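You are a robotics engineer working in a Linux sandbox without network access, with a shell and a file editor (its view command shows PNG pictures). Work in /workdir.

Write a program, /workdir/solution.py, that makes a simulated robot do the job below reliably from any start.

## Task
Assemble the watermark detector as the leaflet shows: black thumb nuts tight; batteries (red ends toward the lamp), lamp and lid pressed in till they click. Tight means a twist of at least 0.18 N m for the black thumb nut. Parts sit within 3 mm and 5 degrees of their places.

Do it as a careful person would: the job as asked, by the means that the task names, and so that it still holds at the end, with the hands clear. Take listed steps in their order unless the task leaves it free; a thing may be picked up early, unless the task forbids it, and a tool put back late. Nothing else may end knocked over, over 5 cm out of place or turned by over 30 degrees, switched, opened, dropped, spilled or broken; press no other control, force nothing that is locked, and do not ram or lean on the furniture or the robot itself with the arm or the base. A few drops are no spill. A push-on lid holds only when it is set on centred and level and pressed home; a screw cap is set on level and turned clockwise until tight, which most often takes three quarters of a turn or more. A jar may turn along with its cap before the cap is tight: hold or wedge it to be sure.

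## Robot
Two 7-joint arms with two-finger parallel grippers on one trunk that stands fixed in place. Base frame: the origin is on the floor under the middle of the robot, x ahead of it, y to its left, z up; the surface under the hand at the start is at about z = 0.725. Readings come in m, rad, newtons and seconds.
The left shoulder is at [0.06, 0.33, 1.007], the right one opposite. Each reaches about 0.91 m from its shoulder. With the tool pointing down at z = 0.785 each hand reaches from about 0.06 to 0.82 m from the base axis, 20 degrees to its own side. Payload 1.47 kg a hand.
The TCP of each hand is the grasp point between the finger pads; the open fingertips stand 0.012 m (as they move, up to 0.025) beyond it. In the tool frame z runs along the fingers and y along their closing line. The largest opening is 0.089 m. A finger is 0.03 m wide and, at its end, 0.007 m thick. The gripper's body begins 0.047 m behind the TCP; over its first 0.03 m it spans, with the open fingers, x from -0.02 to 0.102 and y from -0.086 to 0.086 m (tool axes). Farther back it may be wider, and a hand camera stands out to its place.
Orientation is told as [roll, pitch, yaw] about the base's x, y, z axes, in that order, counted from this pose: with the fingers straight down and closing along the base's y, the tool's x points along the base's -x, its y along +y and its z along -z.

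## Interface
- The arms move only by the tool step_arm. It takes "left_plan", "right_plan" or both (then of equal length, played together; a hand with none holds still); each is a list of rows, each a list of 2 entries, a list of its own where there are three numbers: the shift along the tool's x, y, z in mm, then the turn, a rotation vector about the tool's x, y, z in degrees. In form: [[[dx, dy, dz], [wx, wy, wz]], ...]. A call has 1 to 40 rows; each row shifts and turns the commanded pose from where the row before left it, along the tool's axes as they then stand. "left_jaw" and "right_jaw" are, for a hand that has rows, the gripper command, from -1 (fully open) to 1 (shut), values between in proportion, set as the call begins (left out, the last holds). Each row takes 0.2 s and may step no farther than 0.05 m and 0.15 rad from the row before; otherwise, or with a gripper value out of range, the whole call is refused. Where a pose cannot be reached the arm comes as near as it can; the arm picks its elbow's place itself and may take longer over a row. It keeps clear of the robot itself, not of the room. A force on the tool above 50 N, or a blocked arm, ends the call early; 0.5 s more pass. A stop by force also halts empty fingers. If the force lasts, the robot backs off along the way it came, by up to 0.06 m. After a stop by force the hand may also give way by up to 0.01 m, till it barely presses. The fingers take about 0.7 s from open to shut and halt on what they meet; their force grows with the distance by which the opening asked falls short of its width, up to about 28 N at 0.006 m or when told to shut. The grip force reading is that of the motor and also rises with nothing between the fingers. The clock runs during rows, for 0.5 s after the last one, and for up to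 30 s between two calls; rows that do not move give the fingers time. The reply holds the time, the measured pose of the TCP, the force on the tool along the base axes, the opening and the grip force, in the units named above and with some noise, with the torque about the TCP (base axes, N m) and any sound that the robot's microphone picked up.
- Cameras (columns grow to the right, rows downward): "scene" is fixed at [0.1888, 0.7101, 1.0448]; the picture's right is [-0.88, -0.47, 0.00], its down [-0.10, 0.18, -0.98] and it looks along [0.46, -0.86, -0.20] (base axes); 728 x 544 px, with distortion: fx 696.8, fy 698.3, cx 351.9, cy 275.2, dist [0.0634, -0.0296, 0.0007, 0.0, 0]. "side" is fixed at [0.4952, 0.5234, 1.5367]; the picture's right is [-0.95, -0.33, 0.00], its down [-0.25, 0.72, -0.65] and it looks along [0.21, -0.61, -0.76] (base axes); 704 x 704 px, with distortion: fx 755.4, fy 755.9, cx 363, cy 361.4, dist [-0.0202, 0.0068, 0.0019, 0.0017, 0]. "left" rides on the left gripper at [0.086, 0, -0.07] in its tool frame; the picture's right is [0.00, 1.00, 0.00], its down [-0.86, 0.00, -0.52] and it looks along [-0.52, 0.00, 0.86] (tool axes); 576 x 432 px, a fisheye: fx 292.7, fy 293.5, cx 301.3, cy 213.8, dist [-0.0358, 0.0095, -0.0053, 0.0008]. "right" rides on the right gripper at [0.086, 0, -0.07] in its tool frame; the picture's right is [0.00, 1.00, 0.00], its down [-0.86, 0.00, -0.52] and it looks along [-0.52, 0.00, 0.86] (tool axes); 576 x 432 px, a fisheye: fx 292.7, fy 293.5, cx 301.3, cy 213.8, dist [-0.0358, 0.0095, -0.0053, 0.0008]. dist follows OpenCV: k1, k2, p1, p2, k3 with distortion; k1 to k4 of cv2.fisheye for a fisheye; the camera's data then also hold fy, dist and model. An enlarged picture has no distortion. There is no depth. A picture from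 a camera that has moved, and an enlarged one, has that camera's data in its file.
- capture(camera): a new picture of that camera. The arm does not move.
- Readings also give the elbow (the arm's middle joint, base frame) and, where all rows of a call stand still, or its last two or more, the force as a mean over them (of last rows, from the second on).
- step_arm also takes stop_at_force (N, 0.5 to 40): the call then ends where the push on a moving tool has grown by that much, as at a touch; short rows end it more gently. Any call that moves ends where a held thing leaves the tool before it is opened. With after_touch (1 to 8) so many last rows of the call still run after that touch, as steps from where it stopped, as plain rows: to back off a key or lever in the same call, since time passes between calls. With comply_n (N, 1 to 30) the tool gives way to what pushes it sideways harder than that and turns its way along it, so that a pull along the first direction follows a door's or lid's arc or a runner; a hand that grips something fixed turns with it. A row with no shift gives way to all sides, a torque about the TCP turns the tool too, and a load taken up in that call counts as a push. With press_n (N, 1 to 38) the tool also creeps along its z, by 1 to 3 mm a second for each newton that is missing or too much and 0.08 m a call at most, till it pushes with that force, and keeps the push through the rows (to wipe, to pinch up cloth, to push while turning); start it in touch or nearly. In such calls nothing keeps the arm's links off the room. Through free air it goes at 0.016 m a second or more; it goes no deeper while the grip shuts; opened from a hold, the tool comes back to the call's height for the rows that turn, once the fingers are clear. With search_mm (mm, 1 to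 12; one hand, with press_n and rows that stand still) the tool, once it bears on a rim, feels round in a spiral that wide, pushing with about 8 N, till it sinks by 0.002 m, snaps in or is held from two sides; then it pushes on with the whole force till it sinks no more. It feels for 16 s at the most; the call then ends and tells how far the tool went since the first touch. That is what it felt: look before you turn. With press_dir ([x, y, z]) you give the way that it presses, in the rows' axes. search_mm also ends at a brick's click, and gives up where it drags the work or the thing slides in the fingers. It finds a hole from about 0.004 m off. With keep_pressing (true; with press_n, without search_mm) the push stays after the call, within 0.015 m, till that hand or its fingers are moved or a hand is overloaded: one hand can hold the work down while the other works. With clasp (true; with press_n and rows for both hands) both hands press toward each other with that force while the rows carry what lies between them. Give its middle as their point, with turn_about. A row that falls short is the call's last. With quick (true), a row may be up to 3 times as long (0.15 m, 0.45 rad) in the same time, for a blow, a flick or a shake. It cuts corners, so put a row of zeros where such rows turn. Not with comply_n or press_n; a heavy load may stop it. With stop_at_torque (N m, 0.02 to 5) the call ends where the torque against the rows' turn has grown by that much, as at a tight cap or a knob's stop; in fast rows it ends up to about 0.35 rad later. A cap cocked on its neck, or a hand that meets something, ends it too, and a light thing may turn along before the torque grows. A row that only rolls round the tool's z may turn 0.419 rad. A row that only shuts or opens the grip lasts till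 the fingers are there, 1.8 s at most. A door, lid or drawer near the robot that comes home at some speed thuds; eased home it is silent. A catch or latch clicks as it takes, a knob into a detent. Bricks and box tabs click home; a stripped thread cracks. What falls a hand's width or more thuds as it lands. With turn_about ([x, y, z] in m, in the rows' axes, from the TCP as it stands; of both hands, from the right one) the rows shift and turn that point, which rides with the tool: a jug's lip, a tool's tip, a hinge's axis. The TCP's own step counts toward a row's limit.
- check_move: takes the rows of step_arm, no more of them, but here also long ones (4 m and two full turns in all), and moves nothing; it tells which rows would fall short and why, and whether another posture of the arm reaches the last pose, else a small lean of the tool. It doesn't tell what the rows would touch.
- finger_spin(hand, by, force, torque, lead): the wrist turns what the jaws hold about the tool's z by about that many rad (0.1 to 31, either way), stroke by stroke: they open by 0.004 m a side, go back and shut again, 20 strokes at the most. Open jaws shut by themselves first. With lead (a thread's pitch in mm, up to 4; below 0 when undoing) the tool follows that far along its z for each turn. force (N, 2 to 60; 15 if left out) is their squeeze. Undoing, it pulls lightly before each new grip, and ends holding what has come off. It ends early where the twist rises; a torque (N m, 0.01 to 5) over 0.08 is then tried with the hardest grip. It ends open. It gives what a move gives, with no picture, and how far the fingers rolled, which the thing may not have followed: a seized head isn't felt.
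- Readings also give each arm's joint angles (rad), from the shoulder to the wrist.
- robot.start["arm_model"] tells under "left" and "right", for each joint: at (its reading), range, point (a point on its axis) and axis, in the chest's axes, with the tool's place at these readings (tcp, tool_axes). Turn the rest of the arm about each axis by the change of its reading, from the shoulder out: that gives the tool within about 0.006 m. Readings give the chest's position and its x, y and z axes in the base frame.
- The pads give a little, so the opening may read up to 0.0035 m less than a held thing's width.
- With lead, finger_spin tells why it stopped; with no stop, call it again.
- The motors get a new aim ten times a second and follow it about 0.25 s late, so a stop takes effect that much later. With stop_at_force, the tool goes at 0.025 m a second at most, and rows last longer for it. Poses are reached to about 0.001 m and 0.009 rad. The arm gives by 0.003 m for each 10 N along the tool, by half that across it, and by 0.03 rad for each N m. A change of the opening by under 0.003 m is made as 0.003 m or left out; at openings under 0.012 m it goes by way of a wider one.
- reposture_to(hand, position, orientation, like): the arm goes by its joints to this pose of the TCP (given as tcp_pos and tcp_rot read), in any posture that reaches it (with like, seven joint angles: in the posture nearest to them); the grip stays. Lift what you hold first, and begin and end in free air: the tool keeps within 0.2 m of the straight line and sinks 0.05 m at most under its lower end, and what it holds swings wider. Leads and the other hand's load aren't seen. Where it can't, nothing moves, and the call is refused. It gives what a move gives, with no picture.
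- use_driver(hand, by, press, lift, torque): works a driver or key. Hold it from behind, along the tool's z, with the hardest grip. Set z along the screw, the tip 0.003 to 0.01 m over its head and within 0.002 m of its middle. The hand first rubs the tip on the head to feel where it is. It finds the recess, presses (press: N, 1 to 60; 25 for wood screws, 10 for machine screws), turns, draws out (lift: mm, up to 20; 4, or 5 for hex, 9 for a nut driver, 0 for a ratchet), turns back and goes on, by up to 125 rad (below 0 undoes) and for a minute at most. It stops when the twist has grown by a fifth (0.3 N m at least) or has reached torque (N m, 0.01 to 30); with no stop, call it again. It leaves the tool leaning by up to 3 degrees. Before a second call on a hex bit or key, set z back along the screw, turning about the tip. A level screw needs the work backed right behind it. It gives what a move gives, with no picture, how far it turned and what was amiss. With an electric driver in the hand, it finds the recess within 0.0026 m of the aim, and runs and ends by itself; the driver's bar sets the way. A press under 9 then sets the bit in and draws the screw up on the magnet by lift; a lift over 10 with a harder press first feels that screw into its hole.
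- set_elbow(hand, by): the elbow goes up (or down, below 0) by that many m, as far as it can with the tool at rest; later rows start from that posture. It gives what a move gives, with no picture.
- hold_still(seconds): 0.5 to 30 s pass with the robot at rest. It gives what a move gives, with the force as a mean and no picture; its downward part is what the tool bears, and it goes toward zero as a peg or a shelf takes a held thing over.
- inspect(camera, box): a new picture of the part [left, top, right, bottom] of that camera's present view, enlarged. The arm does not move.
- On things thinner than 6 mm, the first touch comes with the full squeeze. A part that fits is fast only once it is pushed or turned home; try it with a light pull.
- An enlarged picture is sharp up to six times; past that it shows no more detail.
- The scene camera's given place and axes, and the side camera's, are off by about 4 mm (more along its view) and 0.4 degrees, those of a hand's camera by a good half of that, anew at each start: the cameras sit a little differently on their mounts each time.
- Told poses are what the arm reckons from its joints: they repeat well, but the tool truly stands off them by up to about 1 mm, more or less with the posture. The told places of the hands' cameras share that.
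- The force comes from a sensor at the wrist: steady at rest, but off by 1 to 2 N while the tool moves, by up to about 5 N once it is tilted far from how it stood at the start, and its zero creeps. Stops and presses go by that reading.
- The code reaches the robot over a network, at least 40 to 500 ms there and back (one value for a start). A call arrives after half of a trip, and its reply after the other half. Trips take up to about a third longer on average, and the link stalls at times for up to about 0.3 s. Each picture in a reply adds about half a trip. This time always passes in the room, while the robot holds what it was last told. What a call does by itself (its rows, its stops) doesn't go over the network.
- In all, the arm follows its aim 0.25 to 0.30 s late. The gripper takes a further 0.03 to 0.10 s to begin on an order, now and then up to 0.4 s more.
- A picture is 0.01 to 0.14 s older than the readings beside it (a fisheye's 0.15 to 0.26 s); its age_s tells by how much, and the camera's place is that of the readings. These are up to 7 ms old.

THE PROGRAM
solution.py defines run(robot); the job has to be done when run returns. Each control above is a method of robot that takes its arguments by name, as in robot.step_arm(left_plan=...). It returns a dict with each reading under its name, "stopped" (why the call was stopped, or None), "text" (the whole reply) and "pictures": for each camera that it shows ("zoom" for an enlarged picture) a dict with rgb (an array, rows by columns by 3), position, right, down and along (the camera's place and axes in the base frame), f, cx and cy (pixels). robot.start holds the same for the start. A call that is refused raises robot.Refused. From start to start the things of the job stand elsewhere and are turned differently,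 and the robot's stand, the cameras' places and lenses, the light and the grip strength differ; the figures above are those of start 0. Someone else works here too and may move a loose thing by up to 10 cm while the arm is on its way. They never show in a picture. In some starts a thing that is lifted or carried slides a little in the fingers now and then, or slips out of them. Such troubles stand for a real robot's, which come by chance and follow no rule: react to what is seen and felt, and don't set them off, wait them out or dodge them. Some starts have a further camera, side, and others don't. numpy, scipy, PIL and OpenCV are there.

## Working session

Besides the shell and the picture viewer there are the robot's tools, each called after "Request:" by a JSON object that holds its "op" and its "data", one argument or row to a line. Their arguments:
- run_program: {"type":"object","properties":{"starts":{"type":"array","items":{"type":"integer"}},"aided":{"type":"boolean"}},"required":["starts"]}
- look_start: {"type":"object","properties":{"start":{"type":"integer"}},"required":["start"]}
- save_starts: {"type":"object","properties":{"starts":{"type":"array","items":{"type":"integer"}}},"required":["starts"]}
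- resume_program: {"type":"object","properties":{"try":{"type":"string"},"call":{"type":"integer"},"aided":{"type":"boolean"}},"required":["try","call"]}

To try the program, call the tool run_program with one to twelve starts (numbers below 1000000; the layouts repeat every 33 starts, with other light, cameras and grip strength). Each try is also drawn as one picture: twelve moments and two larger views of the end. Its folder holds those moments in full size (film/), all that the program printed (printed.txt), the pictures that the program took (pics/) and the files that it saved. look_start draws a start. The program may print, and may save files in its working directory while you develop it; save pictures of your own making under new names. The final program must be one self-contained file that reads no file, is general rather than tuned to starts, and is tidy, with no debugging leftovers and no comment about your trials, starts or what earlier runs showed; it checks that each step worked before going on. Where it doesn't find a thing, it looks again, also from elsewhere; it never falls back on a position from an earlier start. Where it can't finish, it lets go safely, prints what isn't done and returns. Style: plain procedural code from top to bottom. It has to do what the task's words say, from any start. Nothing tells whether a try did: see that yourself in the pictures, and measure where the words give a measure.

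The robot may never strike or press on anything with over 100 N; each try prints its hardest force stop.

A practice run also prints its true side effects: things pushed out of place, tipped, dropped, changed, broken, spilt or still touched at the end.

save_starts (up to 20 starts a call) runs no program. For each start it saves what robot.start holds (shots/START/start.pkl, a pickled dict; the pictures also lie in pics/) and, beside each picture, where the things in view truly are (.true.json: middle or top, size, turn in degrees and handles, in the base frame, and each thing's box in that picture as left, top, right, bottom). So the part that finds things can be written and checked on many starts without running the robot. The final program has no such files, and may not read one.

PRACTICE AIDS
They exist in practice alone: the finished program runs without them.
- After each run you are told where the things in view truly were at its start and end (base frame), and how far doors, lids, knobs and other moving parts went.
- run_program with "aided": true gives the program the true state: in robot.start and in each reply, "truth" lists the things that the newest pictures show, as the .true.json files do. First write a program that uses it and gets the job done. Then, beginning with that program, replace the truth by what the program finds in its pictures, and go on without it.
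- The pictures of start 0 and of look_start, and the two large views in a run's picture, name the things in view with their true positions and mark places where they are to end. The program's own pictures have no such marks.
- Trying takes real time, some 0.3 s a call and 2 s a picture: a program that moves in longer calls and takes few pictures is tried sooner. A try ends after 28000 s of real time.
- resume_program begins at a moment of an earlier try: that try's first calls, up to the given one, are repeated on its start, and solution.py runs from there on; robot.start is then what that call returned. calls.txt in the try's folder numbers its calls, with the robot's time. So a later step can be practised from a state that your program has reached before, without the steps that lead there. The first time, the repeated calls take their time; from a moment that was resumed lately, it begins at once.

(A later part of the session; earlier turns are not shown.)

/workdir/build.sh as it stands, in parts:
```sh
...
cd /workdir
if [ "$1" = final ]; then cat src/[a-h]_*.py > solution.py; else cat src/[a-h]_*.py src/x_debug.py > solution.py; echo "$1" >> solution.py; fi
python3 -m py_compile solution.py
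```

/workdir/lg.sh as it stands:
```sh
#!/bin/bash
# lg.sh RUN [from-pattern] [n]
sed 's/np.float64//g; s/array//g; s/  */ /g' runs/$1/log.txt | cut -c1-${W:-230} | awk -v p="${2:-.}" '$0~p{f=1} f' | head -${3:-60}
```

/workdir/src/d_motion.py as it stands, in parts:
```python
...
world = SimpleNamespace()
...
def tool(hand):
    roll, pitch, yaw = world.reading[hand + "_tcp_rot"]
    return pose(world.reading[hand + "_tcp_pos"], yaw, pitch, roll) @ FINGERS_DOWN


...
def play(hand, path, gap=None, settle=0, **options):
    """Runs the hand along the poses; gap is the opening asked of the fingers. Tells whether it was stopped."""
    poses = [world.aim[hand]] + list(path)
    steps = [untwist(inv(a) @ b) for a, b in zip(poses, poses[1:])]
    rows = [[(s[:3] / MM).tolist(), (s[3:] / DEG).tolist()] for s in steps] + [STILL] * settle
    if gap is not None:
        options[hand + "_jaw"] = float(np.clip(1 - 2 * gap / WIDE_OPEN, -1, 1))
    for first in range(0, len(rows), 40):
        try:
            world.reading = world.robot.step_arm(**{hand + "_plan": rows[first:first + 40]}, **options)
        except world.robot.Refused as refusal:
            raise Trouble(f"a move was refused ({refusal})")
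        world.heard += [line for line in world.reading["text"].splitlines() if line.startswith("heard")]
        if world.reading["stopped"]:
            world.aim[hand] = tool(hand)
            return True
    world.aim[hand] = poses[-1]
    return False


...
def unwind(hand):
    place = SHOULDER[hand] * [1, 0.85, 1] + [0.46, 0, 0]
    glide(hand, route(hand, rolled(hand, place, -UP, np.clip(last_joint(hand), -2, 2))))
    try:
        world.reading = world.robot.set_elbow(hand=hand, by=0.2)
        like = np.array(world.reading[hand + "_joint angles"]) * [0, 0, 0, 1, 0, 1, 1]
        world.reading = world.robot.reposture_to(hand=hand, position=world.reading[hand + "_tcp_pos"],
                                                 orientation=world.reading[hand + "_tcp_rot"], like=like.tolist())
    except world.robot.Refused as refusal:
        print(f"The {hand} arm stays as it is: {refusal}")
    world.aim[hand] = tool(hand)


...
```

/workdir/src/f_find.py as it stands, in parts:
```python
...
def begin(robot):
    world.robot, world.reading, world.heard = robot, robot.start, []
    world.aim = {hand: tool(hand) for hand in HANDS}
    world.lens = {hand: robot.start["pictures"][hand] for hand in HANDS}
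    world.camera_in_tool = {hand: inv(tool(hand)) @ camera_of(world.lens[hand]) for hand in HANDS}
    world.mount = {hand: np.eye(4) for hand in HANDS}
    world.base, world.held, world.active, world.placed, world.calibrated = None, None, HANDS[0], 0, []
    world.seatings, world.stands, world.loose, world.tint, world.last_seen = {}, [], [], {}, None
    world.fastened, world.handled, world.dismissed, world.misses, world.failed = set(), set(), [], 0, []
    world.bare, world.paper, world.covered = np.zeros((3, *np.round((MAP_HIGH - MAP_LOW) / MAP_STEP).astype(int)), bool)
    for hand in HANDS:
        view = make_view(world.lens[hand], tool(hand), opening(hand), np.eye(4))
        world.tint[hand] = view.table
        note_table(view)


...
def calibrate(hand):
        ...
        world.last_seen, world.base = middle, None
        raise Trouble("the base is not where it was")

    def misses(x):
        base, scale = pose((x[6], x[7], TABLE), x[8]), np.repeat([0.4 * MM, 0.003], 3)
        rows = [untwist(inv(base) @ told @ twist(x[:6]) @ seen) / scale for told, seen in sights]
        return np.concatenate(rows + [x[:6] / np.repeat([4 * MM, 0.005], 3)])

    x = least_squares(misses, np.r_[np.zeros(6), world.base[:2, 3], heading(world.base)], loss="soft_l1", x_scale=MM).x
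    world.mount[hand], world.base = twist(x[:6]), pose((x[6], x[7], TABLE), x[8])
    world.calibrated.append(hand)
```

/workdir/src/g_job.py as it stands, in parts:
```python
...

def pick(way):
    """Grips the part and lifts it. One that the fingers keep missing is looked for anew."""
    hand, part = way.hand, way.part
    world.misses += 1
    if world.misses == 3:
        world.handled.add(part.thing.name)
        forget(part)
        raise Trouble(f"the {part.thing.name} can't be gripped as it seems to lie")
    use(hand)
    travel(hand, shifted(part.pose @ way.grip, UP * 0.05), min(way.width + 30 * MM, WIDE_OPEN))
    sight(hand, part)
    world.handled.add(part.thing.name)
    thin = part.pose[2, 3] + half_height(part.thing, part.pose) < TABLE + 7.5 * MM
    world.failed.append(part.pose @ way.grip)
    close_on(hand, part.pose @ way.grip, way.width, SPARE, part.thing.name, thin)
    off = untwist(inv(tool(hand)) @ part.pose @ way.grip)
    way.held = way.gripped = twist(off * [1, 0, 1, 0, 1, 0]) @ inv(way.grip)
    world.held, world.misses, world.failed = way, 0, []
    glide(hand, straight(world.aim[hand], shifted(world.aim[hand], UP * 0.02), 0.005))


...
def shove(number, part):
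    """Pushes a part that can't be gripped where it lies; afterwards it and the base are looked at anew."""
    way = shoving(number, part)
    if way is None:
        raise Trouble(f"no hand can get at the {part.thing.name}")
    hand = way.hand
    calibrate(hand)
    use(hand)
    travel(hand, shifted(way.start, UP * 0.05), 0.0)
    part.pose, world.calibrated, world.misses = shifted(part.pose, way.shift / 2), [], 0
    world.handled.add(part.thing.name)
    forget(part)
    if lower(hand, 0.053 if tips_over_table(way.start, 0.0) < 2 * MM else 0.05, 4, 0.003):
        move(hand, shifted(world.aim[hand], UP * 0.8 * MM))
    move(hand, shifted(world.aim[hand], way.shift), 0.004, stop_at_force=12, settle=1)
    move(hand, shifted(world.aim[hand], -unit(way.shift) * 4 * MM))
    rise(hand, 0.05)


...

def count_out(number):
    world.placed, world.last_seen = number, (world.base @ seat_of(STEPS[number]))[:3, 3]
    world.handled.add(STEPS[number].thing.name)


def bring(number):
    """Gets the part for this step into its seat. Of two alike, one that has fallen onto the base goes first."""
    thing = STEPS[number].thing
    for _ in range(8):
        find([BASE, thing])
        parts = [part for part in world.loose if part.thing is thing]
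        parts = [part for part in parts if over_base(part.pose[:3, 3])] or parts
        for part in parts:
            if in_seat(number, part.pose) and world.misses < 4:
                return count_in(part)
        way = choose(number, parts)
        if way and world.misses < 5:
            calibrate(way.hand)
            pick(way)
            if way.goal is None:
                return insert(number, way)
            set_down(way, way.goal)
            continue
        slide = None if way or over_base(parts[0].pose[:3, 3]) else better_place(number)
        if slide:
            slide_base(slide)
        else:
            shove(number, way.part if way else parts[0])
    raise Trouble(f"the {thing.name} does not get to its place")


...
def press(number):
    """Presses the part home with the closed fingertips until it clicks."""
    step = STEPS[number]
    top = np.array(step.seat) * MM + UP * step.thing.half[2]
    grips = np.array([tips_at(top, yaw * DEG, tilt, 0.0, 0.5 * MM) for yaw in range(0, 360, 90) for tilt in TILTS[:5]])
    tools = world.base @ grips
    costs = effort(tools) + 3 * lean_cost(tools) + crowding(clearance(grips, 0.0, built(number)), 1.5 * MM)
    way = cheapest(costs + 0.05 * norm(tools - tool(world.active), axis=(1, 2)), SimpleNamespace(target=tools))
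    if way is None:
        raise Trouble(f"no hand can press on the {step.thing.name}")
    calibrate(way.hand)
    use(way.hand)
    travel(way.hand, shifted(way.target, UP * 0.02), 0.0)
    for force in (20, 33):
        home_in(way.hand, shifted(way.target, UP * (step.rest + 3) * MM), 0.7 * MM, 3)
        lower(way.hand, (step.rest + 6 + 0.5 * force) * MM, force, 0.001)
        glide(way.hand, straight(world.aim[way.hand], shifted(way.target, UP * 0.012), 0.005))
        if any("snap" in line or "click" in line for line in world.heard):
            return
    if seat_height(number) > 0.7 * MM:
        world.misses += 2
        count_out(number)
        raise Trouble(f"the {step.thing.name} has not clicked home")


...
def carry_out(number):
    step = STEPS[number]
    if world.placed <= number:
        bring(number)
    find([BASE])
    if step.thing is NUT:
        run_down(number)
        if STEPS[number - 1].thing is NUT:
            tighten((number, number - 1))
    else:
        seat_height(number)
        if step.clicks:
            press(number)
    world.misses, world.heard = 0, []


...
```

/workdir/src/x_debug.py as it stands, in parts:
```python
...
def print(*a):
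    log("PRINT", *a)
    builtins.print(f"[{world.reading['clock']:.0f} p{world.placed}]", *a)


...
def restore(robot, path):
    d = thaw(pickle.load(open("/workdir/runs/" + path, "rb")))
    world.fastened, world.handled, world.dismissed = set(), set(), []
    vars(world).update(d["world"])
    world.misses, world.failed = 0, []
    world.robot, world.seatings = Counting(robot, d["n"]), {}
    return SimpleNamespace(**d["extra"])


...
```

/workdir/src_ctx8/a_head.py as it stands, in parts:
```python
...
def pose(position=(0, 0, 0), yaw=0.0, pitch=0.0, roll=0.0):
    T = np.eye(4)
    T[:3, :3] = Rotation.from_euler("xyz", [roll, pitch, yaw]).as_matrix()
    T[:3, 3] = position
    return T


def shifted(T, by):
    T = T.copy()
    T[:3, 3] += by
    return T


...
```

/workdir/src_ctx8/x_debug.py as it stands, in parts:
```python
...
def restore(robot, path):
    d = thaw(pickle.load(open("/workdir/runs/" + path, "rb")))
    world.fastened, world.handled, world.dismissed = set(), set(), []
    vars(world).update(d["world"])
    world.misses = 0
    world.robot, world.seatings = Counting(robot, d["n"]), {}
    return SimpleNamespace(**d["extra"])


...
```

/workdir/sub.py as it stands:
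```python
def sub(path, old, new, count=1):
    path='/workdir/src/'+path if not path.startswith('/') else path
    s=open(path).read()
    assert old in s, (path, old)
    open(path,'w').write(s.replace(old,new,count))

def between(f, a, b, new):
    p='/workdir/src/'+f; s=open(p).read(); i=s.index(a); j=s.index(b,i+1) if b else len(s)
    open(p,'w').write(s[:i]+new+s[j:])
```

```bash
cd /workdir; cat > /tmp/e5.py <<'EOF'
from sub import *
between('d_motion.py','''    try:
        world.reading = world.robot.set_elbow''','''    world.aim[hand] = tool(hand)


def travel''','''    for ahead in (0.05, 0.1, 0.0):
        try:
            world.reading = world.robot.set_elbow(hand=hand, by=0.2)
            like = np.array(world.reading[hand + "_joint angles"]) * [0, 0, 0, 1, 0, 1, 1]
            world.reading = world.robot.reposture_to(hand=hand, position=(place + [ahead, 0, 0]).tolist(),
                                                     orientation=world.reading[hand + "_tcp_rot"], like=like.tolist())
            break
        except world.robot.Refused as refusal:
            print(f"The {hand} arm did not change its posture: {refusal}")
''')
sub('g_job.py','''def pick(way):''','''def misses(part):
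    """How often a part has been tried in vain where this one lies."""
    return sum(norm(part.pose[:3, 3] - place) < 20 * MM for place in world.tries)


def pick(way):''')
sub('g_job.py','''    world.misses += 1
    if world.misses == 3:''','''    world.tries.append(part.pose[:3, 3])
    if misses(part) == 3:''')
sub('g_job.py','world.held, world.misses, world.failed = way, 0, []','world.held, world.tries, world.failed = way, [], []')
sub('g_job.py','part.pose, world.calibrated, world.misses = shifted(part.pose, way.shift / 2), [], 0','part.pose, world.calibrated, world.tries = shifted(part.pose, way.shift / 2), [], []')
sub('g_job.py','and world.misses < 4:','and misses(part) < 4:')
sub('g_job.py','if way and world.misses < 5:','if way and misses(way.part) < 5:')
sub('g_job.py','''        world.misses += 2
        count_out(number)
''','''        count_out(number)
        world.tries += [world.last_seen] * 2
''')
sub('g_job.py','world.misses, world.heard = 0, []','world.tries, world.heard = [], []')
sub('f_find.py','world.dismissed, world.misses, world.failed = set(), set(), [], 0, []','world.dismissed, world.tries, world.failed = set(), set(), [], [], []')
sub('f_find.py','    def misses(x):','    def errors(x):')
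sub('f_find.py','least_squares(misses,','least_squares(errors,')
sub('x_debug.py','world.misses, world.failed = 0, []','world.tries, world.failed = [], []')
sub('/workdir/drop.py','world.misses = 0','world.tries = []')
EOF
PYTHONPATH=. python3 /tmp/e5.py; ./build.sh; grep -n "world.misses" src/*.py; W=190 ./lg.sh 034_start149 "STEP 4" 200 | grep -E "screwed|stop_at_torque|seat_height" | sed 's/play right//; s/play left//' | head -50
```

```text
[470 #236] seat_height 5.6365 v048_seat black thumb nut [0.92 0.96 0.97 0.97 0.69 0.94] at [571.41 105.13 793.47] 103 base 0.94
[588 #295] screwed (4, (0.005636510017553165), (4.636510017553165), False) (28.999, False)
[591 #297] seat_height 0.983 v049_seat black thumb nut [0.81 0.81 0.81 0.81 0.63 0.81] at [572. 104.1 787.81] -77 base 0.96
[646 #322]  6 {'stop_at_torque': 0.235} tcp [572.4 103.9 810.3] F [-2.4, 1.0, 3.8] T [0.05, 0.07, 0.08] gap 0.0255 gf 28.4 j7 -0.48 []
[647 #323]  6 {'stop_at_torque': 0.15499999999999997} tcp [572.5 103.7 810.6] F [0.5, -0.4, 0.1] T [0.04, 0.0, -0.18] gap 0.0255 gf 27.7 j7 -0.45 ['stopped in row 2 (left hand): the
[651 #326] screwed (4, 0.0015, 4, True) (6.606, True)
[684 #340]  6 {'stop_at_torque': 0.175} tcp [644.8 121.2 810.2] F [-0.9, 1.8, 3.8] T [0.04, 0.07, 0.08] gap 0.0255 gf 27.5 j7 1.79 []
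[687 #341]  6 {'stop_at_torque': 0.15499999999999997} tcp [644.9 121. 810.2] F [0.8, 0.2, 0.4] T [0.12, 0.13, -0.16] gap 0.0255 gf 27.7 j7 2.11 ['stopped in row 4 (left hand): the t
[691 #344] screwed (3, 0.0015, 4, True) (4.765, True)
[713 #353]  6 {'stop_at_torque': 0.27499999999999997} tcp [573. 103.3 808.8] F [1.1, -0.7, 0.2] T [0.07, -0.12, -0.23] gap 0.0255 gf 27.8 j7 -2.37 ['stopped in row 5 (left hand): th
[717 #356] screwed (4, 0.0, 4, True) (0.3039999999999998, True)
[730 #365]  6 {'stop_at_torque': 0.235} tcp [645. 120.6 808.6] F [0.4, 0.7, 0.5] T [-0.06, 0.04, -0.14] gap 0.0255 gf 28.5 j7 -2.59 ['stopped in row 3 (left hand): the torque grew b
[735 #368] screwed (3, 0.0, 4, True) (0.06600000000000028, True)
[779 #392] seat_height -0.368 v054_seat green filter slide [0.89 0.89 0.67 0.89 0.18 0.3 ] at [617.3 74.48 767.75] 103 base 0.98
[824 #417] seat_height 1.4418 v059_seat orange lamp plug [0.82 0.8 0.79 0.39 0.36 0.8 0.49 0.6 0.27 0.32] at [622.41 50.03 764.65] 102 base 0.98
[877 #442] seat_height 5.3016 v064_seat battery [0.92 0.93 0.93 0.92 0.11] at [645.43 -6.49 759.39] 103 base 0.86
[931 #465] seat_height 5.0065 v069_seat battery [0.86 0.88 0.88 0.86 0.1 ] at [626.92 -10.77 759.3 ] 103 base 0.87
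[989 #493] seat_height 1.7134 v074_seat grey battery lid [0.81 0.81 0.28 0.81] at [636.39 -8.93 757.87] -78 base 0.93
```

Request:
{"op": "run_program", "data": {
  "starts": [154,155,157,158,159,160,161,162,163,164]
}}

```text
start 154: the program ran to its end; ended at 1083 s after 668 calls; force stops 0; side effects: none; picture: runs/036_start154/film.png
truly, at the start (base frame, m): detector base middle [0.556, -0.205, 0.758], turned 7.0 degrees; stamp plate middle [0.559, -0.336, 0.729], turned -85.0 degrees; clear acrylic block middle [0.606, -0.445, 0.735], turned -66.0 degrees; blue clamp frame middle [0.661, -0.351, 0.74], turned -102.0 degrees; green filter slide middle [0.624, -0.023, 0.756], turned -63.0 degrees; black thumb nut middle [0.702, -0.499, 0.731], turned -3.0 degrees; black thumb nut middle [0.459, -0.349, 0.731], turned 61.0 degrees; orange lamp plug middle [0.705, 0.019, 0.741], turned -45.0 degrees; battery middle [0.617, 0.147, 0.736], turned -127.0 degrees; battery middle [0.658, 0.116, 0.736], turned -127.0 degrees; grey battery lid middle [0.487, -0.08, 0.734], turned 178.0 degrees; frame rest middle [0.661, -0.351, 0.731], turned -102.0 degrees; orange index tab middle [0.52, -0.555, 0.738], turned -99.0 degrees; purple index tab middle [0.595, -0.555, 0.738], turned -81.0 degrees; green index tab middle [0.52, -0.62, 0.738], turned -88.0 degrees; blue index tab middle [0.67, -0.555, 0.738], turned -98.0 degrees
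truly, at the end (base frame, m): detector base middle [0.558, -0.207, 0.758], turned 7.0 degrees; stamp plate middle [0.62, -0.2, 0.751], turned -173.0 degrees; clear acrylic block middle [0.62, -0.2, 0.765], turned -173.0 degrees; blue clamp frame middle [0.619, -0.201, 0.778], turned 7.0 degrees; green filter slide middle [0.581, -0.204, 0.768], turned -173.0 degrees; black thumb nut middle [0.616, -0.163, 0.787], turned 154.0 degrees; black thumb nut middle [0.624, -0.237, 0.787], turned 59.0 degrees; orange lamp plug middle [0.558, -0.207, 0.763], turned 7.0 degrees; battery middle [0.498, -0.223, 0.754], turned 6.0 degrees; battery middle [0.496, -0.204, 0.754], turned 7.0 degrees; grey battery lid middle [0.497, -0.214, 0.758], turned -173.0 degrees; orange index tab middle [0.52, -0.555, 0.738], turned -99.0 degrees; green index tab middle [0.52, -0.62, 0.738], turned -88.0 degrees; purple index tab middle [0.595, -0.555, 0.738], turned -81.0 degrees; red index tab middle [0.595, -0.62, 0.738], turned -83.0 degrees; frame rest middle [0.66, -0.351, 0.731], turned -102.0 degrees
[120 p1] Trouble: the right hand was stopped on its way (stopped in row 6 (right hand): the held thing left the tool; the commanded pose is now the measured one)
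[911 p7] Trouble: the battery does not go into its seat
[1080 p10] The detector is assembled.

start 155: the program ran to its end; ended at 1213 s after 564 calls; force stops 0; side effects: none; picture: runs/036_start155/film.png
truly, at the start (base frame, m): detector base middle [0.514, -0.06, 0.758], turned 166.0 degrees; stamp plate middle [0.579, -0.288, 0.729], turned -82.0 degrees; clear acrylic block middle [0.464, -0.318, 0.735], turned -102.0 degrees; blue clamp frame middle [0.745, -0.291, 0.74], turned -101.0 degrees; green filter slide middle [0.731, 0.014, 0.756], turned -105.0 degrees; black thumb nut middle [0.62, -0.186, 0.731], turned 121.0 degrees; black thumb nut middle [0.647, -0.425, 0.731], turned -117.0 degrees; orange lamp plug middle [0.494, 0.046, 0.741], turned -84.0 degrees; battery middle [0.592, 0.224, 0.736], turned -113.0 degrees; battery middle [0.64, 0.204, 0.736], turned -113.0 degrees; grey battery lid middle [0.697, -0.069, 0.734], turned 59.0 degrees; battery rest middle [0.615, 0.214, 0.729], turned -113.0 degrees; filter holder middle [0.731, 0.014, 0.735], turned -15.0 degrees; orange index tab middle [0.52, -0.505, 0.738], turned -99.0 degrees
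truly, at the end (base frame, m): detector base middle [0.512, -0.062, 0.758], turned 167.0 degrees; stamp plate middle [0.452, -0.048, 0.751], turned -13.0 degrees; clear acrylic block middle [0.452, -0.048, 0.765], turned -13.0 degrees; blue clamp frame middle [0.451, -0.048, 0.778], turned -13.0 degrees; green filter slide middle [0.758, 0.007, 0.756], turned -105.0 degrees; black thumb nut middle [0.443, -0.084, 0.787], turned -73.0 degrees; black thumb nut middle [0.46, -0.012, 0.787], turned 156.0 degrees; orange lamp plug middle [0.494, 0.046, 0.741], turned -84.0 degrees; battery middle [0.592, 0.224, 0.736], turned -113.0 degrees; battery middle [0.64, 0.204, 0.736], turned -113.0 degrees; grey battery lid middle [0.697, -0.069, 0.734], turned 59.0 degrees; orange index tab middle [0.52, -0.505, 0.738], turned -99.0 degrees; green index tab middle [0.52, -0.57, 0.738], turned -88.0 degrees; purple index tab middle [0.595, -0.505, 0.738], turned -81.0 degrees; red index tab middle [0.595, -0.57, 0.738], turned -83.0 degrees; comb rail middle [0.59, -0.643, 0.759], turned 0.0 degrees
[635 p5] Trouble: the green filter slide is not where it was
[658 p5] Trouble: the green filter slide is not where it was
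[671 p5] Trouble: the green filter slide can't be gripped as it seems to lie
[803 p5] Trouble: the green filter slide is not where it was
[896 p5] Trouble: the green filter slide is not where it was
[1138 p5] Trouble: the green filter slide is not where it was
[1203 p5] Trouble: the green filter slide is not where it was
[1203 p5] Not done: green filter slide, orange lamp plug, battery, battery, grey battery lid

start 157: the program ran to its end; ended at 456 s after 141 calls; force stops 0; side effects: none; picture: runs/036_start157/film.png
truly, at the start (base frame, m): detector base middle [0.659, -0.007, 0.758], turned -95.0 degrees; stamp plate middle [0.559, -0.158, 0.729], turned -87.0 degrees; clear acrylic block middle [0.671, -0.284, 0.735], turned -75.0 degrees; blue clamp frame middle [0.673, -0.196, 0.74], turned -71.0 degrees; green filter slide middle [0.668, 0.265, 0.756], turned -91.0 degrees; black thumb nut middle [0.545, -0.066, 0.731], turned -90.0 degrees; black thumb nut middle [0.446, -0.079, 0.731], turned -149.0 degrees; orange lamp plug middle [0.627, 0.156, 0.741], turned -32.0 degrees; battery middle [0.743, 0.31, 0.736], turned -64.0 degrees; battery middle [0.79, 0.333, 0.736], turned -64.0 degrees; grey battery lid middle [0.47, 0.074, 0.734], turned -25.0 degrees; frame rest middle [0.673, -0.196, 0.731], turned -71.0 degrees; orange index tab middle [0.52, -0.405, 0.738], turned -99.0 degrees; purple index tab middle [0.595, -0.405, 0.738], turned -81.0 degrees; green index tab middle [0.52, -0.47, 0.738], turned -88.0 degrees
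truly, at the end (base frame, m): detector base middle [0.659, -0.007, 0.758], turned -95.0 degrees; stamp plate middle [0.545, 0.006, 0.749], turned 180.0 degrees; clear acrylic block middle [0.671, -0.284, 0.735], turned -75.0 degrees; blue clamp frame middle [0.673, -0.196, 0.74], turned -71.0 degrees; green filter slide middle [0.668, 0.265, 0.756], turned -91.0 degrees; black thumb nut middle [0.545, -0.066, 0.731], turned -90.0 degrees; black thumb nut middle [0.446, -0.079, 0.731], turned -149.0 degrees; orange lamp plug middle [0.627, 0.156, 0.741], turned -32.0 degrees; battery middle [0.743, 0.31, 0.736], turned -64.0 degrees; battery middle [0.79, 0.333, 0.736], turned -64.0 degrees; grey battery lid middle [0.47, 0.074, 0.734], turned -25.0 degrees; green index tab middle [0.52, -0.47, 0.738], turned -88.0 degrees; orange index tab middle [0.52, -0.405, 0.738], turned -99.0 degrees; comb rail middle [0.59, -0.543, 0.759], turned 0.0 degrees; red index tab middle [0.595, -0.47, 0.738], turned -83.0 degrees; purple index tab middle [0.595, -0.405, 0.738], turned -81.0 degrees
[92 p0] Trouble: the right hand was stopped on its way (stopped in row 12 (right hand): the held thing left the tool; the commanded pose is now the measured one)
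[199 p0] Trouble: the stamp plate is not where it was
[396 p0] Trouble: no hand can get at the stamp plate
[421 p0] Trouble: no hand can get at the stamp plate
[429 p0] Trouble: no hand can get at the stamp plate
[437 p0] Trouble: no hand can get at the stamp plate
[445 p0] Trouble: no hand can get at the stamp plate
[445 p0] Not done: stamp plate, clear acrylic block, blue clamp frame, black thumb nut, black thumb nut, green filter slide, orange lamp plug, battery, battery, grey battery lid

start 158: the program ran to its end; ended at 1000 s after 547 calls; force stops 0; side effects: none; picture: runs/036_start158/film.png
truly, at the start (base frame, m): detector base middle [0.582, -0.09, 0.758], turned 179.0 degrees; stamp plate middle [0.407, -0.169, 0.729], turned -60.0 degrees; clear acrylic block middle [0.596, -0.389, 0.735], turned -82.0 degrees; blue clamp frame middle [0.625, -0.286, 0.74], turned -118.0 degrees; green filter slide middle [0.645, 0.02, 0.756], turned -93.0 degrees; black thumb nut middle [0.732, -0.36, 0.731], turned -52.0 degrees; black thumb nut middle [0.503, -0.407, 0.731], turned 15.0 degrees; orange lamp plug middle [0.542, 0.053, 0.741], turned -38.0 degrees; battery middle [0.651, 0.169, 0.736], turned -81.0 degrees; battery middle [0.702, 0.177, 0.736], turned -81.0 degrees; grey battery lid middle [0.453, 0.068, 0.734], turned 36.0 degrees; filter holder middle [0.645, 0.02, 0.735], turned -3.0 degrees; battery rest middle [0.676, 0.173, 0.729], turned -81.0 degrees; frame rest middle [0.625, -0.286, 0.731], turned -118.0 degrees; orange index tab middle [0.47, -0.505, 0.738], turned -99.0 degrees; purple index tab middle [0.545, -0.505, 0.738], turned -81.0 degrees
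truly, at the end (base frame, m): detector base middle [0.58, -0.09, 0.758], turned 179.0 degrees; stamp plate middle [0.518, -0.088, 0.751], turned -1.0 degrees; clear acrylic block middle [0.518, -0.089, 0.765], turned -1.0 degrees; blue clamp frame middle [0.517, -0.088, 0.778], turned 179.0 degrees; green filter slide middle [0.557, -0.09, 0.768], turned -1.0 degrees; black thumb nut middle [0.517, -0.126, 0.787], turned 73.0 degrees; black thumb nut middle [0.519, -0.052, 0.787], turned -44.0 degrees; orange lamp plug middle [0.58, -0.09, 0.763], turned 179.0 degrees; battery middle [0.642, -0.082, 0.754], turned 179.0 degrees; battery middle [0.641, -0.101, 0.754], turned 179.0 degrees; grey battery lid middle [0.642, -0.092, 0.756], turned -1.0 degrees; orange index tab middle [0.47, -0.505, 0.738], turned -99.0 degrees; green index tab middle [0.47, -0.57, 0.738], turned -88.0 degrees; purple index tab middle [0.545, -0.505, 0.738], turned -81.0 degrees; red index tab middle [0.545, -0.57, 0.738], turned -83.0 degrees; comb rail middle [0.54, -0.643, 0.759], turned 0.0 degrees
[634 p5] Trouble: the green filter slide is not where it was
[740 p6] Trouble: the orange lamp plug is not where it was
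[996 p10] The detector is assembled.

start 159: the program ran to its end; ended at 1078 s after 546 calls; force stops 0; side effects: none; picture: runs/036_start159/film.png
truly, at the start (base frame, m): detector base middle [0.583, -0.127, 0.758], turned 153.0 degrees; stamp plate middle [0.552, -0.306, 0.729], turned -66.0 degrees; clear acrylic block middle [0.53, -0.409, 0.735], turned -100.0 degrees; blue clamp frame middle [0.748, -0.349, 0.74], turned -86.0 degrees; green filter slide middle [0.759, -0.028, 0.756], turned -92.0 degrees; black thumb nut middle [0.753, -0.213, 0.731], turned 71.0 degrees; black thumb nut middle [0.684, -0.416, 0.731], turned -12.0 degrees; orange lamp plug middle [0.587, 0.075, 0.741], turned -47.0 degrees; battery middle [0.72, 0.174, 0.736], turned -109.0 degrees; battery middle [0.769, 0.156, 0.736], turned -109.0 degrees; grey battery lid middle [0.509, 0.034, 0.734], turned -157.0 degrees; frame rest middle [0.748, -0.349, 0.731], turned -86.0 degrees; orange index tab middle [0.57, -0.555, 0.738], turned -99.0 degrees; purple index tab middle [0.645, -0.555, 0.738], turned -81.0 degrees; green index tab middle [0.57, -0.62, 0.738], turned -88.0 degrees; blue index tab middle [0.72, -0.555, 0.738], turned -98.0 degrees
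truly, at the end (base frame, m): detector base middle [0.584, -0.109, 0.758], turned -117.0 degrees; stamp plate middle [0.555, -0.164, 0.751], turned 63.0 degrees; clear acrylic block middle [0.555, -0.164, 0.765], turned 63.0 degrees; blue clamp frame middle [0.556, -0.165, 0.778], turned 63.0 degrees; green filter slide middle [0.573, -0.129, 0.768], turned -117.0 degrees; black thumb nut middle [0.588, -0.181, 0.787], turned 23.0 degrees; black thumb nut middle [0.522, -0.147, 0.787], turned 73.0 degrees; orange lamp plug middle [0.584, -0.109, 0.763], turned -117.0 degrees; battery middle [0.62, -0.058, 0.754], turned -118.0 degrees; battery middle [0.603, -0.05, 0.754], turned -117.0 degrees; grey battery lid middle [0.612, -0.054, 0.756], turned -117.0 degrees; orange index tab middle [0.57, -0.555, 0.738], turned -99.0 degrees; green index tab middle [0.57, -0.62, 0.738], turned -88.0 degrees; purple index tab middle [0.645, -0.555, 0.738], turned -81.0 degrees; red index tab middle [0.645, -0.62, 0.738], turned -83.0 degrees; comb rail middle [0.64, -0.693, 0.759], turned 0.0 degrees
[134 p0] Trouble: the stamp plate is not where it was
[1074 p10] The detector is assembled.

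start 160: the program ran to its end; ended at 1021 s after 552 calls; force stops 0; side effects: none; picture: runs/036_start160/film.png
truly, at the start (base frame, m): detector base middle [0.537, 0.057, 0.758], turned -144.0 degrees; stamp plate middle [0.483, -0.115, 0.729], turned -50.0 degrees; clear acrylic block middle [0.618, -0.261, 0.735], turned -117.0 degrees; blue clamp frame middle [0.658, -0.172, 0.74], turned -72.0 degrees; green filter slide middle [0.729, 0.248, 0.756], turned -78.0 degrees; black thumb nut middle [0.66, -0.331, 0.731], turned -140.0 degrees; black thumb nut middle [0.715, -0.031, 0.731], turned 99.0 degrees; orange lamp plug middle [0.697, 0.17, 0.741], turned -49.0 degrees; battery middle [0.543, 0.292, 0.736], turned -63.0 degrees; battery middle [0.589, 0.316, 0.736], turned -63.0 degrees; grey battery lid middle [0.715, 0.072, 0.734], turned 28.0 degrees; battery rest middle [0.565, 0.304, 0.729], turned -63.0 degrees; filter holder middle [0.729, 0.248, 0.735], turned 12.0 degrees; frame rest middle [0.658, -0.172, 0.731], turned -72.0 degrees
truly, at the end (base frame, m): detector base middle [0.534, 0.057, 0.758], turned -145.0 degrees; stamp plate middle [0.483, 0.021, 0.751], turned 35.0 degrees; clear acrylic block middle [0.483, 0.021, 0.765], turned -145.0 degrees; blue clamp frame middle [0.484, 0.021, 0.778], turned -145.0 degrees; green filter slide middle [0.515, 0.043, 0.768], turned -145.0 degrees; black thumb nut middle [0.462, 0.051, 0.787], turned 46.0 degrees; black thumb nut middle [0.505, -0.009, 0.787], turned 41.0 degrees; orange lamp plug middle [0.534, 0.057, 0.763], turned -145.0 degrees; battery middle [0.59, 0.085, 0.754], turned -145.0 degrees; battery middle [0.579, 0.1, 0.754], turned -145.0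 degrees; grey battery lid middle [0.584, 0.092, 0.756], turned 35.0 degrees; green index tab middle [0.52, -0.47, 0.738], turned -88.0 degrees; orange index tab middle [0.52, -0.405, 0.738], turned -99.0 degrees; comb rail middle [0.59, -0.543, 0.759], turned 0.0 degrees; red index tab middle [0.595, -0.47, 0.738], turned -83.0 degrees; purple index tab middle [0.595, -0.405, 0.738], turned -82.0 degrees
[391 p4] Trouble: the fingers did not close on the black thumb nut
[407 p4] Trouble: the black thumb nut is not where it was
[720 p5] Trouble: the green filter slide lies otherwise than it seemed
[850 p7] Trouble: the battery lies otherwise than it seemed
[1017 p10] The detector is assembled.

start 161: the program ran to its end; ended at 994 s after 587 calls; force stops 0; side effects: none; picture: runs/036_start161/film.png
truly, at the start (base frame, m): detector base middle [0.658, -0.099, 0.758], turned 133.0 degrees; stamp plate middle [0.463, -0.184, 0.729], turned -115.0 degrees; clear acrylic block middle [0.494, -0.349, 0.735], turned -98.0 degrees; blue clamp frame middle [0.676, -0.325, 0.74], turned -75.0 degrees; green filter slide middle [0.728, 0.096, 0.756], turned -126.0 degrees; black thumb nut middle [0.56, -0.343, 0.731], turned -62.0 degrees; black thumb nut middle [0.713, -0.433, 0.731], turned 48.0 degrees; orange lamp plug middle [0.53, 0.119, 0.741], turned -81.0 degrees; battery middle [0.593, 0.227, 0.736], turned -108.0 degrees; battery middle [0.643, 0.211, 0.736], turned -108.0 degrees; grey battery lid middle [0.49, -0.056, 0.734], turned -127.0 degrees; battery rest middle [0.617, 0.219, 0.729], turned -108.0 degrees; filter holder middle [0.728, 0.096, 0.735], turned -36.0 degrees; orange index tab middle [0.52, -0.505, 0.738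], turned -99.0 degrees; frame rest middle [0.676, -0.325, 0.731], turned -75.0 degrees
truly, at the end (base frame, m): detector base middle [0.598, -0.021, 0.758], turned 103.0 degrees; stamp plate middle [0.585, 0.04, 0.751], turned 103.0 degrees; clear acrylic block middle [0.585, 0.04, 0.765], turned -77.0 degrees; blue clamp frame middle [0.584, 0.039, 0.778], turned -77.0 degrees; green filter slide middle [0.593, 0.001, 0.768], turned 103.0 degrees; black thumb nut middle [0.548, 0.032, 0.787], turned -28.0 degrees; black thumb nut middle [0.621, 0.048, 0.787], turned -121.0 degrees; orange lamp plug middle [0.598, -0.021, 0.763], turned 103.0 degrees; battery middle [0.603, -0.083, 0.754], turned 104.0 degrees; battery middle [0.622, -0.079, 0.754], turned 104.0 degrees; grey battery lid middle [0.612, -0.081, 0.756], turned -77.0 degrees; orange index tab middle [0.52, -0.505, 0.738], turned -99.0 degrees; green index tab middle [0.52, -0.57, 0.738], turned -88.0 degrees; purple index tab middle [0.595, -0.505, 0.738], turned -81.0 degrees; red index tab middle [0.595, -0.57, 0.738], turned -83.0 degrees; comb rail middle [0.59, -0.643, 0.759], turned 0.0 degrees
[990 p10] The detector is assembled.

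start 162: the program ran to its end; ended at 1017 s after 536 calls; force stops 0; side effects: none; picture: runs/036_start162/film.png
truly, at the start (base frame, m): detector base middle [0.702, -0.023, 0.758], turned -96.0 degrees; stamp plate middle [0.523, -0.156, 0.729], turned -77.0 degrees; clear acrylic block middle [0.676, -0.19, 0.735], turned -86.0 degrees; blue clamp frame middle [0.783, -0.189, 0.74], turned -72.0 degrees; green filter slide middle [0.766, 0.181, 0.756], turned -80.0 degrees; black thumb nut middle [0.605, -0.176, 0.731], turned -36.0 degrees; black thumb nut middle [0.668, -0.279, 0.731], turned -7.0 degrees; orange lamp plug middle [0.669, 0.169, 0.741], turned -73.0 degrees; battery middle [0.67, 0.263, 0.736], turned -93.0 degrees; battery middle [0.722, 0.26, 0.736], turned -93.0 degrees; grey battery lid middle [0.52, -0.051, 0.734], turned 100.0 degrees; battery rest middle [0.695, 0.262, 0.729], turned -93.0 degrees; filter holder middle [0.766, 0.181, 0.735], turned 10.0 degrees; orange index tab middle [0.57, -0.455, 0.738], turned -99.0 degrees
truly, at the end (base frame, m): detector base middle [0.645, -0.003, 0.758], turned -96.0 degrees; stamp plate middle [0.64, -0.065, 0.751], turned -96.0 degrees; clear acrylic block middle [0.64, -0.065, 0.765], turned -96.0 degrees; blue clamp frame middle [0.64, -0.065, 0.778], turned -96.0 degrees; green filter slide middle [0.644, -0.027, 0.768], turned -96.0 degrees; black thumb nut middle [0.676, -0.069, 0.787], turned 171.0 degrees; black thumb nut middle [0.603, -0.062, 0.787], turned -110.0 degrees; orange lamp plug middle [0.645, -0.004, 0.763], turned -96.0 degrees; battery middle [0.661, 0.057, 0.754], turned -96.0 degrees; battery middle [0.642, 0.059, 0.754],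 turned -96.0 degrees; grey battery lid middle [0.651, 0.058, 0.756], turned -96.0 degrees; orange index tab middle [0.57, -0.455, 0.738], turned -99.0 degrees; green index tab middle [0.57, -0.52, 0.738], turned -88.0 degrees; purple index tab middle [0.645, -0.455, 0.738], turned -81.0 degrees; red index tab middle [0.645, -0.52, 0.738], turned -83.0 degrees; comb rail middle [0.64, -0.593, 0.759], turned 0.0 degrees
[909 p9] Trouble: the left hand was stopped on its way (stopped in row 7 (left hand): the held thing left the tool; the commanded pose is now the measured one)
[1012 p10] The detector is assembled.

start 163: the program ran to its end; ended at 1202 s after 685 calls; force stops 0; side effects: none; picture: runs/036_start163/film.png
truly, at the start (base frame, m): detector base middle [0.6, 0.04, 0.758], turned 63.0 degrees; stamp plate middle [0.528, -0.21, 0.729], turned -107.0 degrees; clear acrylic block middle [0.529, -0.298, 0.735], turned -127.0 degrees; blue clamp frame middle [0.67, -0.179, 0.74], turned -63.0 degrees; green filter slide middle [0.642, 0.204, 0.756], turned -85.0 degrees; black thumb nut middle [0.414, -0.009, 0.731], turned 156.0 degrees; black thumb nut middle [0.681, -0.263, 0.731], turned -130.0 degrees; orange lamp plug middle [0.555, 0.225, 0.741], turned -40.0 degrees; battery middle [0.701, 0.291, 0.736], turned -100.0 degrees; battery middle [0.752, 0.281, 0.736], turned -100.0 degrees; grey battery lid middle [0.439, 0.119, 0.734], turned 15.0 degrees; orange index tab middle [0.47, -0.405, 0.738], turned -99.0 degrees; frame rest middle [0.67, -0.179, 0.731], turned -63.0 degrees; purple index tab middle [0.545, -0.405, 0.738], turned -81.0 degrees; blue index tab middle [0.62, -0.405, 0.738], turned -98.0 degrees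; green index tab middle [0.47, -0.47, 0.738], turned -88.0 degrees
truly, at the end (base frame, m): detector base middle [0.584, 0.02, 0.758], turned 93.0 degrees; stamp plate middle [0.581, 0.083, 0.751], turned -87.0 degrees; clear acrylic block middle [0.581, 0.082, 0.765], turned -87.0 degrees; blue clamp frame middle [0.581, 0.081, 0.778], turned -87.0 degrees; green filter slide middle [0.583, 0.043, 0.768], turned 93.0 degrees; black thumb nut middle [0.618, 0.084, 0.787], turned 119.0 degrees; black thumb nut middle [0.544, 0.08, 0.787], turned -41.0 degrees; orange lamp plug middle [0.584, 0.02, 0.763], turned 93.0 degrees; battery middle [0.596, -0.041, 0.754], turned 93.0 degrees; battery middle [0.577, -0.042, 0.754], turned 93.0 degrees; grey battery lid middle [0.587, -0.042, 0.756], turned -87.0 degrees; green index tab middle [0.47, -0.47, 0.738], turned -88.0 degrees; orange index tab middle [0.47, -0.405, 0.738], turned -99.0 degrees; comb rail middle [0.54, -0.543, 0.759], turned 0.0 degrees; red index tab middle [0.545, -0.47, 0.738], turned -83.0 degrees; purple index tab middle [0.545, -0.405, 0.738], turned -81.0 degrees
[984 p7] Trouble: the battery does not go into its seat
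[1060 p8] Trouble: the battery lies otherwise than it seemed
[1198 p10] The detector is assembled.

start 164: the program ran to its end; ended at 977 s after 566 calls; force stops 0; side effects: none; picture: runs/036_start164/film.png
truly, at the start (base frame, m): detector base middle [0.552, 0.05, 0.758], turned -177.0 degrees; stamp plate middle [0.486, -0.15, 0.729], turned -109.0 degrees; clear acrylic block middle [0.595, -0.306, 0.735], turned -79.0 degrees; blue clamp frame middle [0.643, -0.221, 0.74], turned -115.0 degrees; green filter slide middle [0.666, 0.155, 0.756], turned -87.0 degrees; black thumb nut middle [0.409, 0.009, 0.731], turned -11.0 degrees; black thumb nut middle [0.593, -0.13, 0.731], turned -37.0 degrees; orange lamp plug middle [0.568, 0.167, 0.741], turned -84.0 degrees; battery middle [0.641, 0.224, 0.736], turned -59.0 degrees; battery middle [0.686, 0.251, 0.736], turned -59.0 degrees; grey battery lid middle [0.495, 0.22, 0.734], turned 161.0 degrees; frame rest middle [0.643, -0.221, 0.731], turned -115.0 degrees; purple index tab middle [0.545, -0.455, 0.738], turned -81.0 degrees; blue index tab middle [0.62, -0.455, 0.738], turned -98.0 degrees; orange index tab middle [0.47, -0.455, 0.738], turned -99.0 degrees; red index tab middle [0.545, -0.52, 0.738], turned -83.0 degrees
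truly, at the end (base frame, m): detector base middle [0.554, 0.051, 0.758], turned -178.0 degrees; stamp plate middle [0.492, 0.05, 0.751], turned -178.0 degrees; clear acrylic block middle [0.492, 0.049, 0.765], turned 2.0 degrees; blue clamp frame middle [0.492, 0.05, 0.778], turned 2.0 degrees; green filter slide middle [0.531, 0.051, 0.768], turned -178.0 degrees; black thumb nut middle [0.493, 0.012, 0.787], turned -169.0 degrees; black thumb nut middle [0.491, 0.086, 0.787], turned -96.0 degrees; orange lamp plug middle [0.554, 0.051, 0.763], turned -178.0 degrees; battery middle [0.616, 0.043, 0.754], turned -178.0 degrees; battery middle [0.615, 0.062, 0.754], turned -178.0 degrees; grey battery lid middle [0.616, 0.053, 0.756], turned -178.0 degrees; orange index tab middle [0.47, -0.455, 0.738], turned -99.0 degrees; green index tab middle [0.47, -0.52, 0.738], turned -88.0 degrees; purple index tab middle [0.545, -0.455, 0.738], turned -81.0 degrees; red index tab middle [0.545, -0.52, 0.738], turned -83.0 degrees; comb rail middle [0.54, -0.593, 0.759], turned 0.0 degrees
[807 p7] Trouble: the battery lies otherwise than it seemed
[869 p8] Trouble: the battery lies otherwise than it seemed
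[973 p10] The detector is assembled.
```

```bash
cd /workdir; W=220 ./lg.sh 036_start155 "STEP 5" 45
```

```text
[625 #406] STEP 5 green filter slide
[625 #406] CHECKPOINT 5 call 406
[625 #406] way ('right', (1.65), 'w', 48, 'grip', ([ -3.34, 0. , 35.34, 0. , 150.01, -0. ]), 'part', ([729.54, 13.38, 756. ]), 'goal', None)
[625 #406] calibrated right ['right'] [-0.8 1.76 2.71 -0.02 -0.08 -0.04]
[635 #409] sight FAILED v067_sight green filter slide [0.29 0.3 0.3 0.3 0.3 0.3 0.1 ] at [730.81 14.49 756.25] 75 base None
[635 #409] PRINT Trouble: the green filter slide is not where it was
[640 #412] STEP 5 green filter slide
[648 #415] wide v068_wide
[648 #416] recognise v069_rec green filter slide [0.95 0.91] at [731.44 13.32 755.18] 75 base None
[648 #416] FOUND green filter slide [731.44 13.32 756. ] 75
[648 #416] way ('right', (1.93), 'w', 48, 'grip', ([ -3.34, 0. , 35.34, 0. , 150.01, -0. ]), 'part', ([731.44, 13.32, 756. ]), 'goal', None)
[648 #416] calibrated right ['right'] [-0.8 1.76 2.71 -0.02 -0.08 -0.04]
[658 #419] sight FAILED v070_sight green filter slide [0.29 0.3 0.3 0.3 0.3 0.3 0.14] at [730.94 14.53 756.59] 75 base None
[658 #419] PRINT Trouble: the green filter slide is not where it was
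[663 #422] STEP 5 green filter slide
[671 #425] wide v071_wide
[671 #426] recognise v072_rec green filter slide [0.93 0.93] at [731.48 13.45 755.21] 75 base None
[671 #426] FOUND green filter slide [731.48 13.45 756. ] 75
[671 #426] way ('right', (1.94), 'w', 48, 'grip', ([ -3.34, 0. , 35.34, 0. , 150.01, -0. ]), 'part', ([731.48, 13.45, 756. ]), 'goal', None)
[671 #426] calibrated right ['right'] [-0.8 1.76 2.71 -0.02 -0.08 -0.04]
[671 #426] PRINT Trouble: the green filter slide can't be gripped as it seems to lie
[675 #429] STEP 5 green filter slide
[676 #431] wide v073_wide
[699 #439] calibrated left ['right', 'left'] [-0.66 2.06 -1.49 -0.06 -0.1 -0.05]
[710 #443] fathom ['v074_fathom', 'v075_fathom'] green filter slide [811.48 293.45] score 0.0016 (([785.44, 287.61, 741.56]), 'up', ([-0.51, 0. , -0.86]), 'heading', 180)
[710 #443] calibrated left ['right', 'left'] [-0.66 2.06 -1.49 -0.06 -0.1 -0.05]
[730 #447] fathom ['v076_fathom', 'v077_fathom'] green filter slide [771.48 293.45] score 0.0053 (([744. , 277.4, 746. ]), 'up', ([-0., 0., -1.]), 'heading', 90)
[730 #447] calibrated left ['right', 'left'] [-0.66 2.06 -1.49 -0.06 -0.1 -0.05]
[756 #451] fathom ['v078_fathom', 'v079_fathom'] green filter slide [489.02 -56.48] score 0.0172 (([523.62, -19.99, 767.2 ]), 'up', ([0.49, 0.87, 0.1 ]), 'heading', 77)
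[772 #453] wide v080_wide
[772 #453] calibrated left ['right', 'left'] [-0.66 2.06 -1.49 -0.06 -0.1 -0.05]
[779 #457] fathom ['v081_fathom', 'v082_fathom'] green filter slide [726.48 35.95] score 0.7119 (([730.66, 15.08, 756. ]), 'up', ([0., 0., 1.]), 'heading', 75)
[779 #457] FOUND green filter slide [730.66 15.08 756. ] 75
[779 #457] way ('right', (1.93), 'w', 48, 'grip', ([ -3.34, 0. , 35.34, 0. , 150.01, -0. ]), 'part', ([730.66, 15.08, 756. ]), 'goal', None)
[779 #457] calibrated right ['right', 'left'] [-0.8 1.76 2.71 -0.02 -0.08 -0.04]
[803 #460] sight FAILED v083_sight green filter slide [0.29 0.3 0.3 0.3 0.3 0.3 0.24 0.29 0.09 0.05] at [730.87 14. 756.28] -105 base None
[803 #460] PRINT Trouble: the green filter slide is not where it was
[808 #463] STEP 5 green filter slide
[820 #466] wide v084_wide
[820 #466] calibrated left ['right', 'left'] [-0.66 2.06 -1.49 -0.06 -0.1 -0.05]
[830 #470] fathom ['v085_fathom', 'v086_fathom'] green filter slide [808.16 295.08] score 0.0032 (([773.77, 277.17, 749. ]), 'up', ([-0., -1., -0.]), 'heading', -90)
[830 #470] calibrated left ['right', 'left'] [-0.66 2.06 -1.49 -0.06 -0.1 -0.05]
[853 #474] fathom ['v087_fathom', 'v088_fathom'] green filter slide [488.77 -54.93] score 0.0114 (([496.13, -12.91, 767.73]), 'up', ([-0.46, 0.88, 0.08]), 'heading', -103)
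[867 #476] wide v089_wide
[867 #476] calibrated left ['right', 'left'] [-0.66 2.06 -1.49 -0.06 -0.1 -0.05]
```

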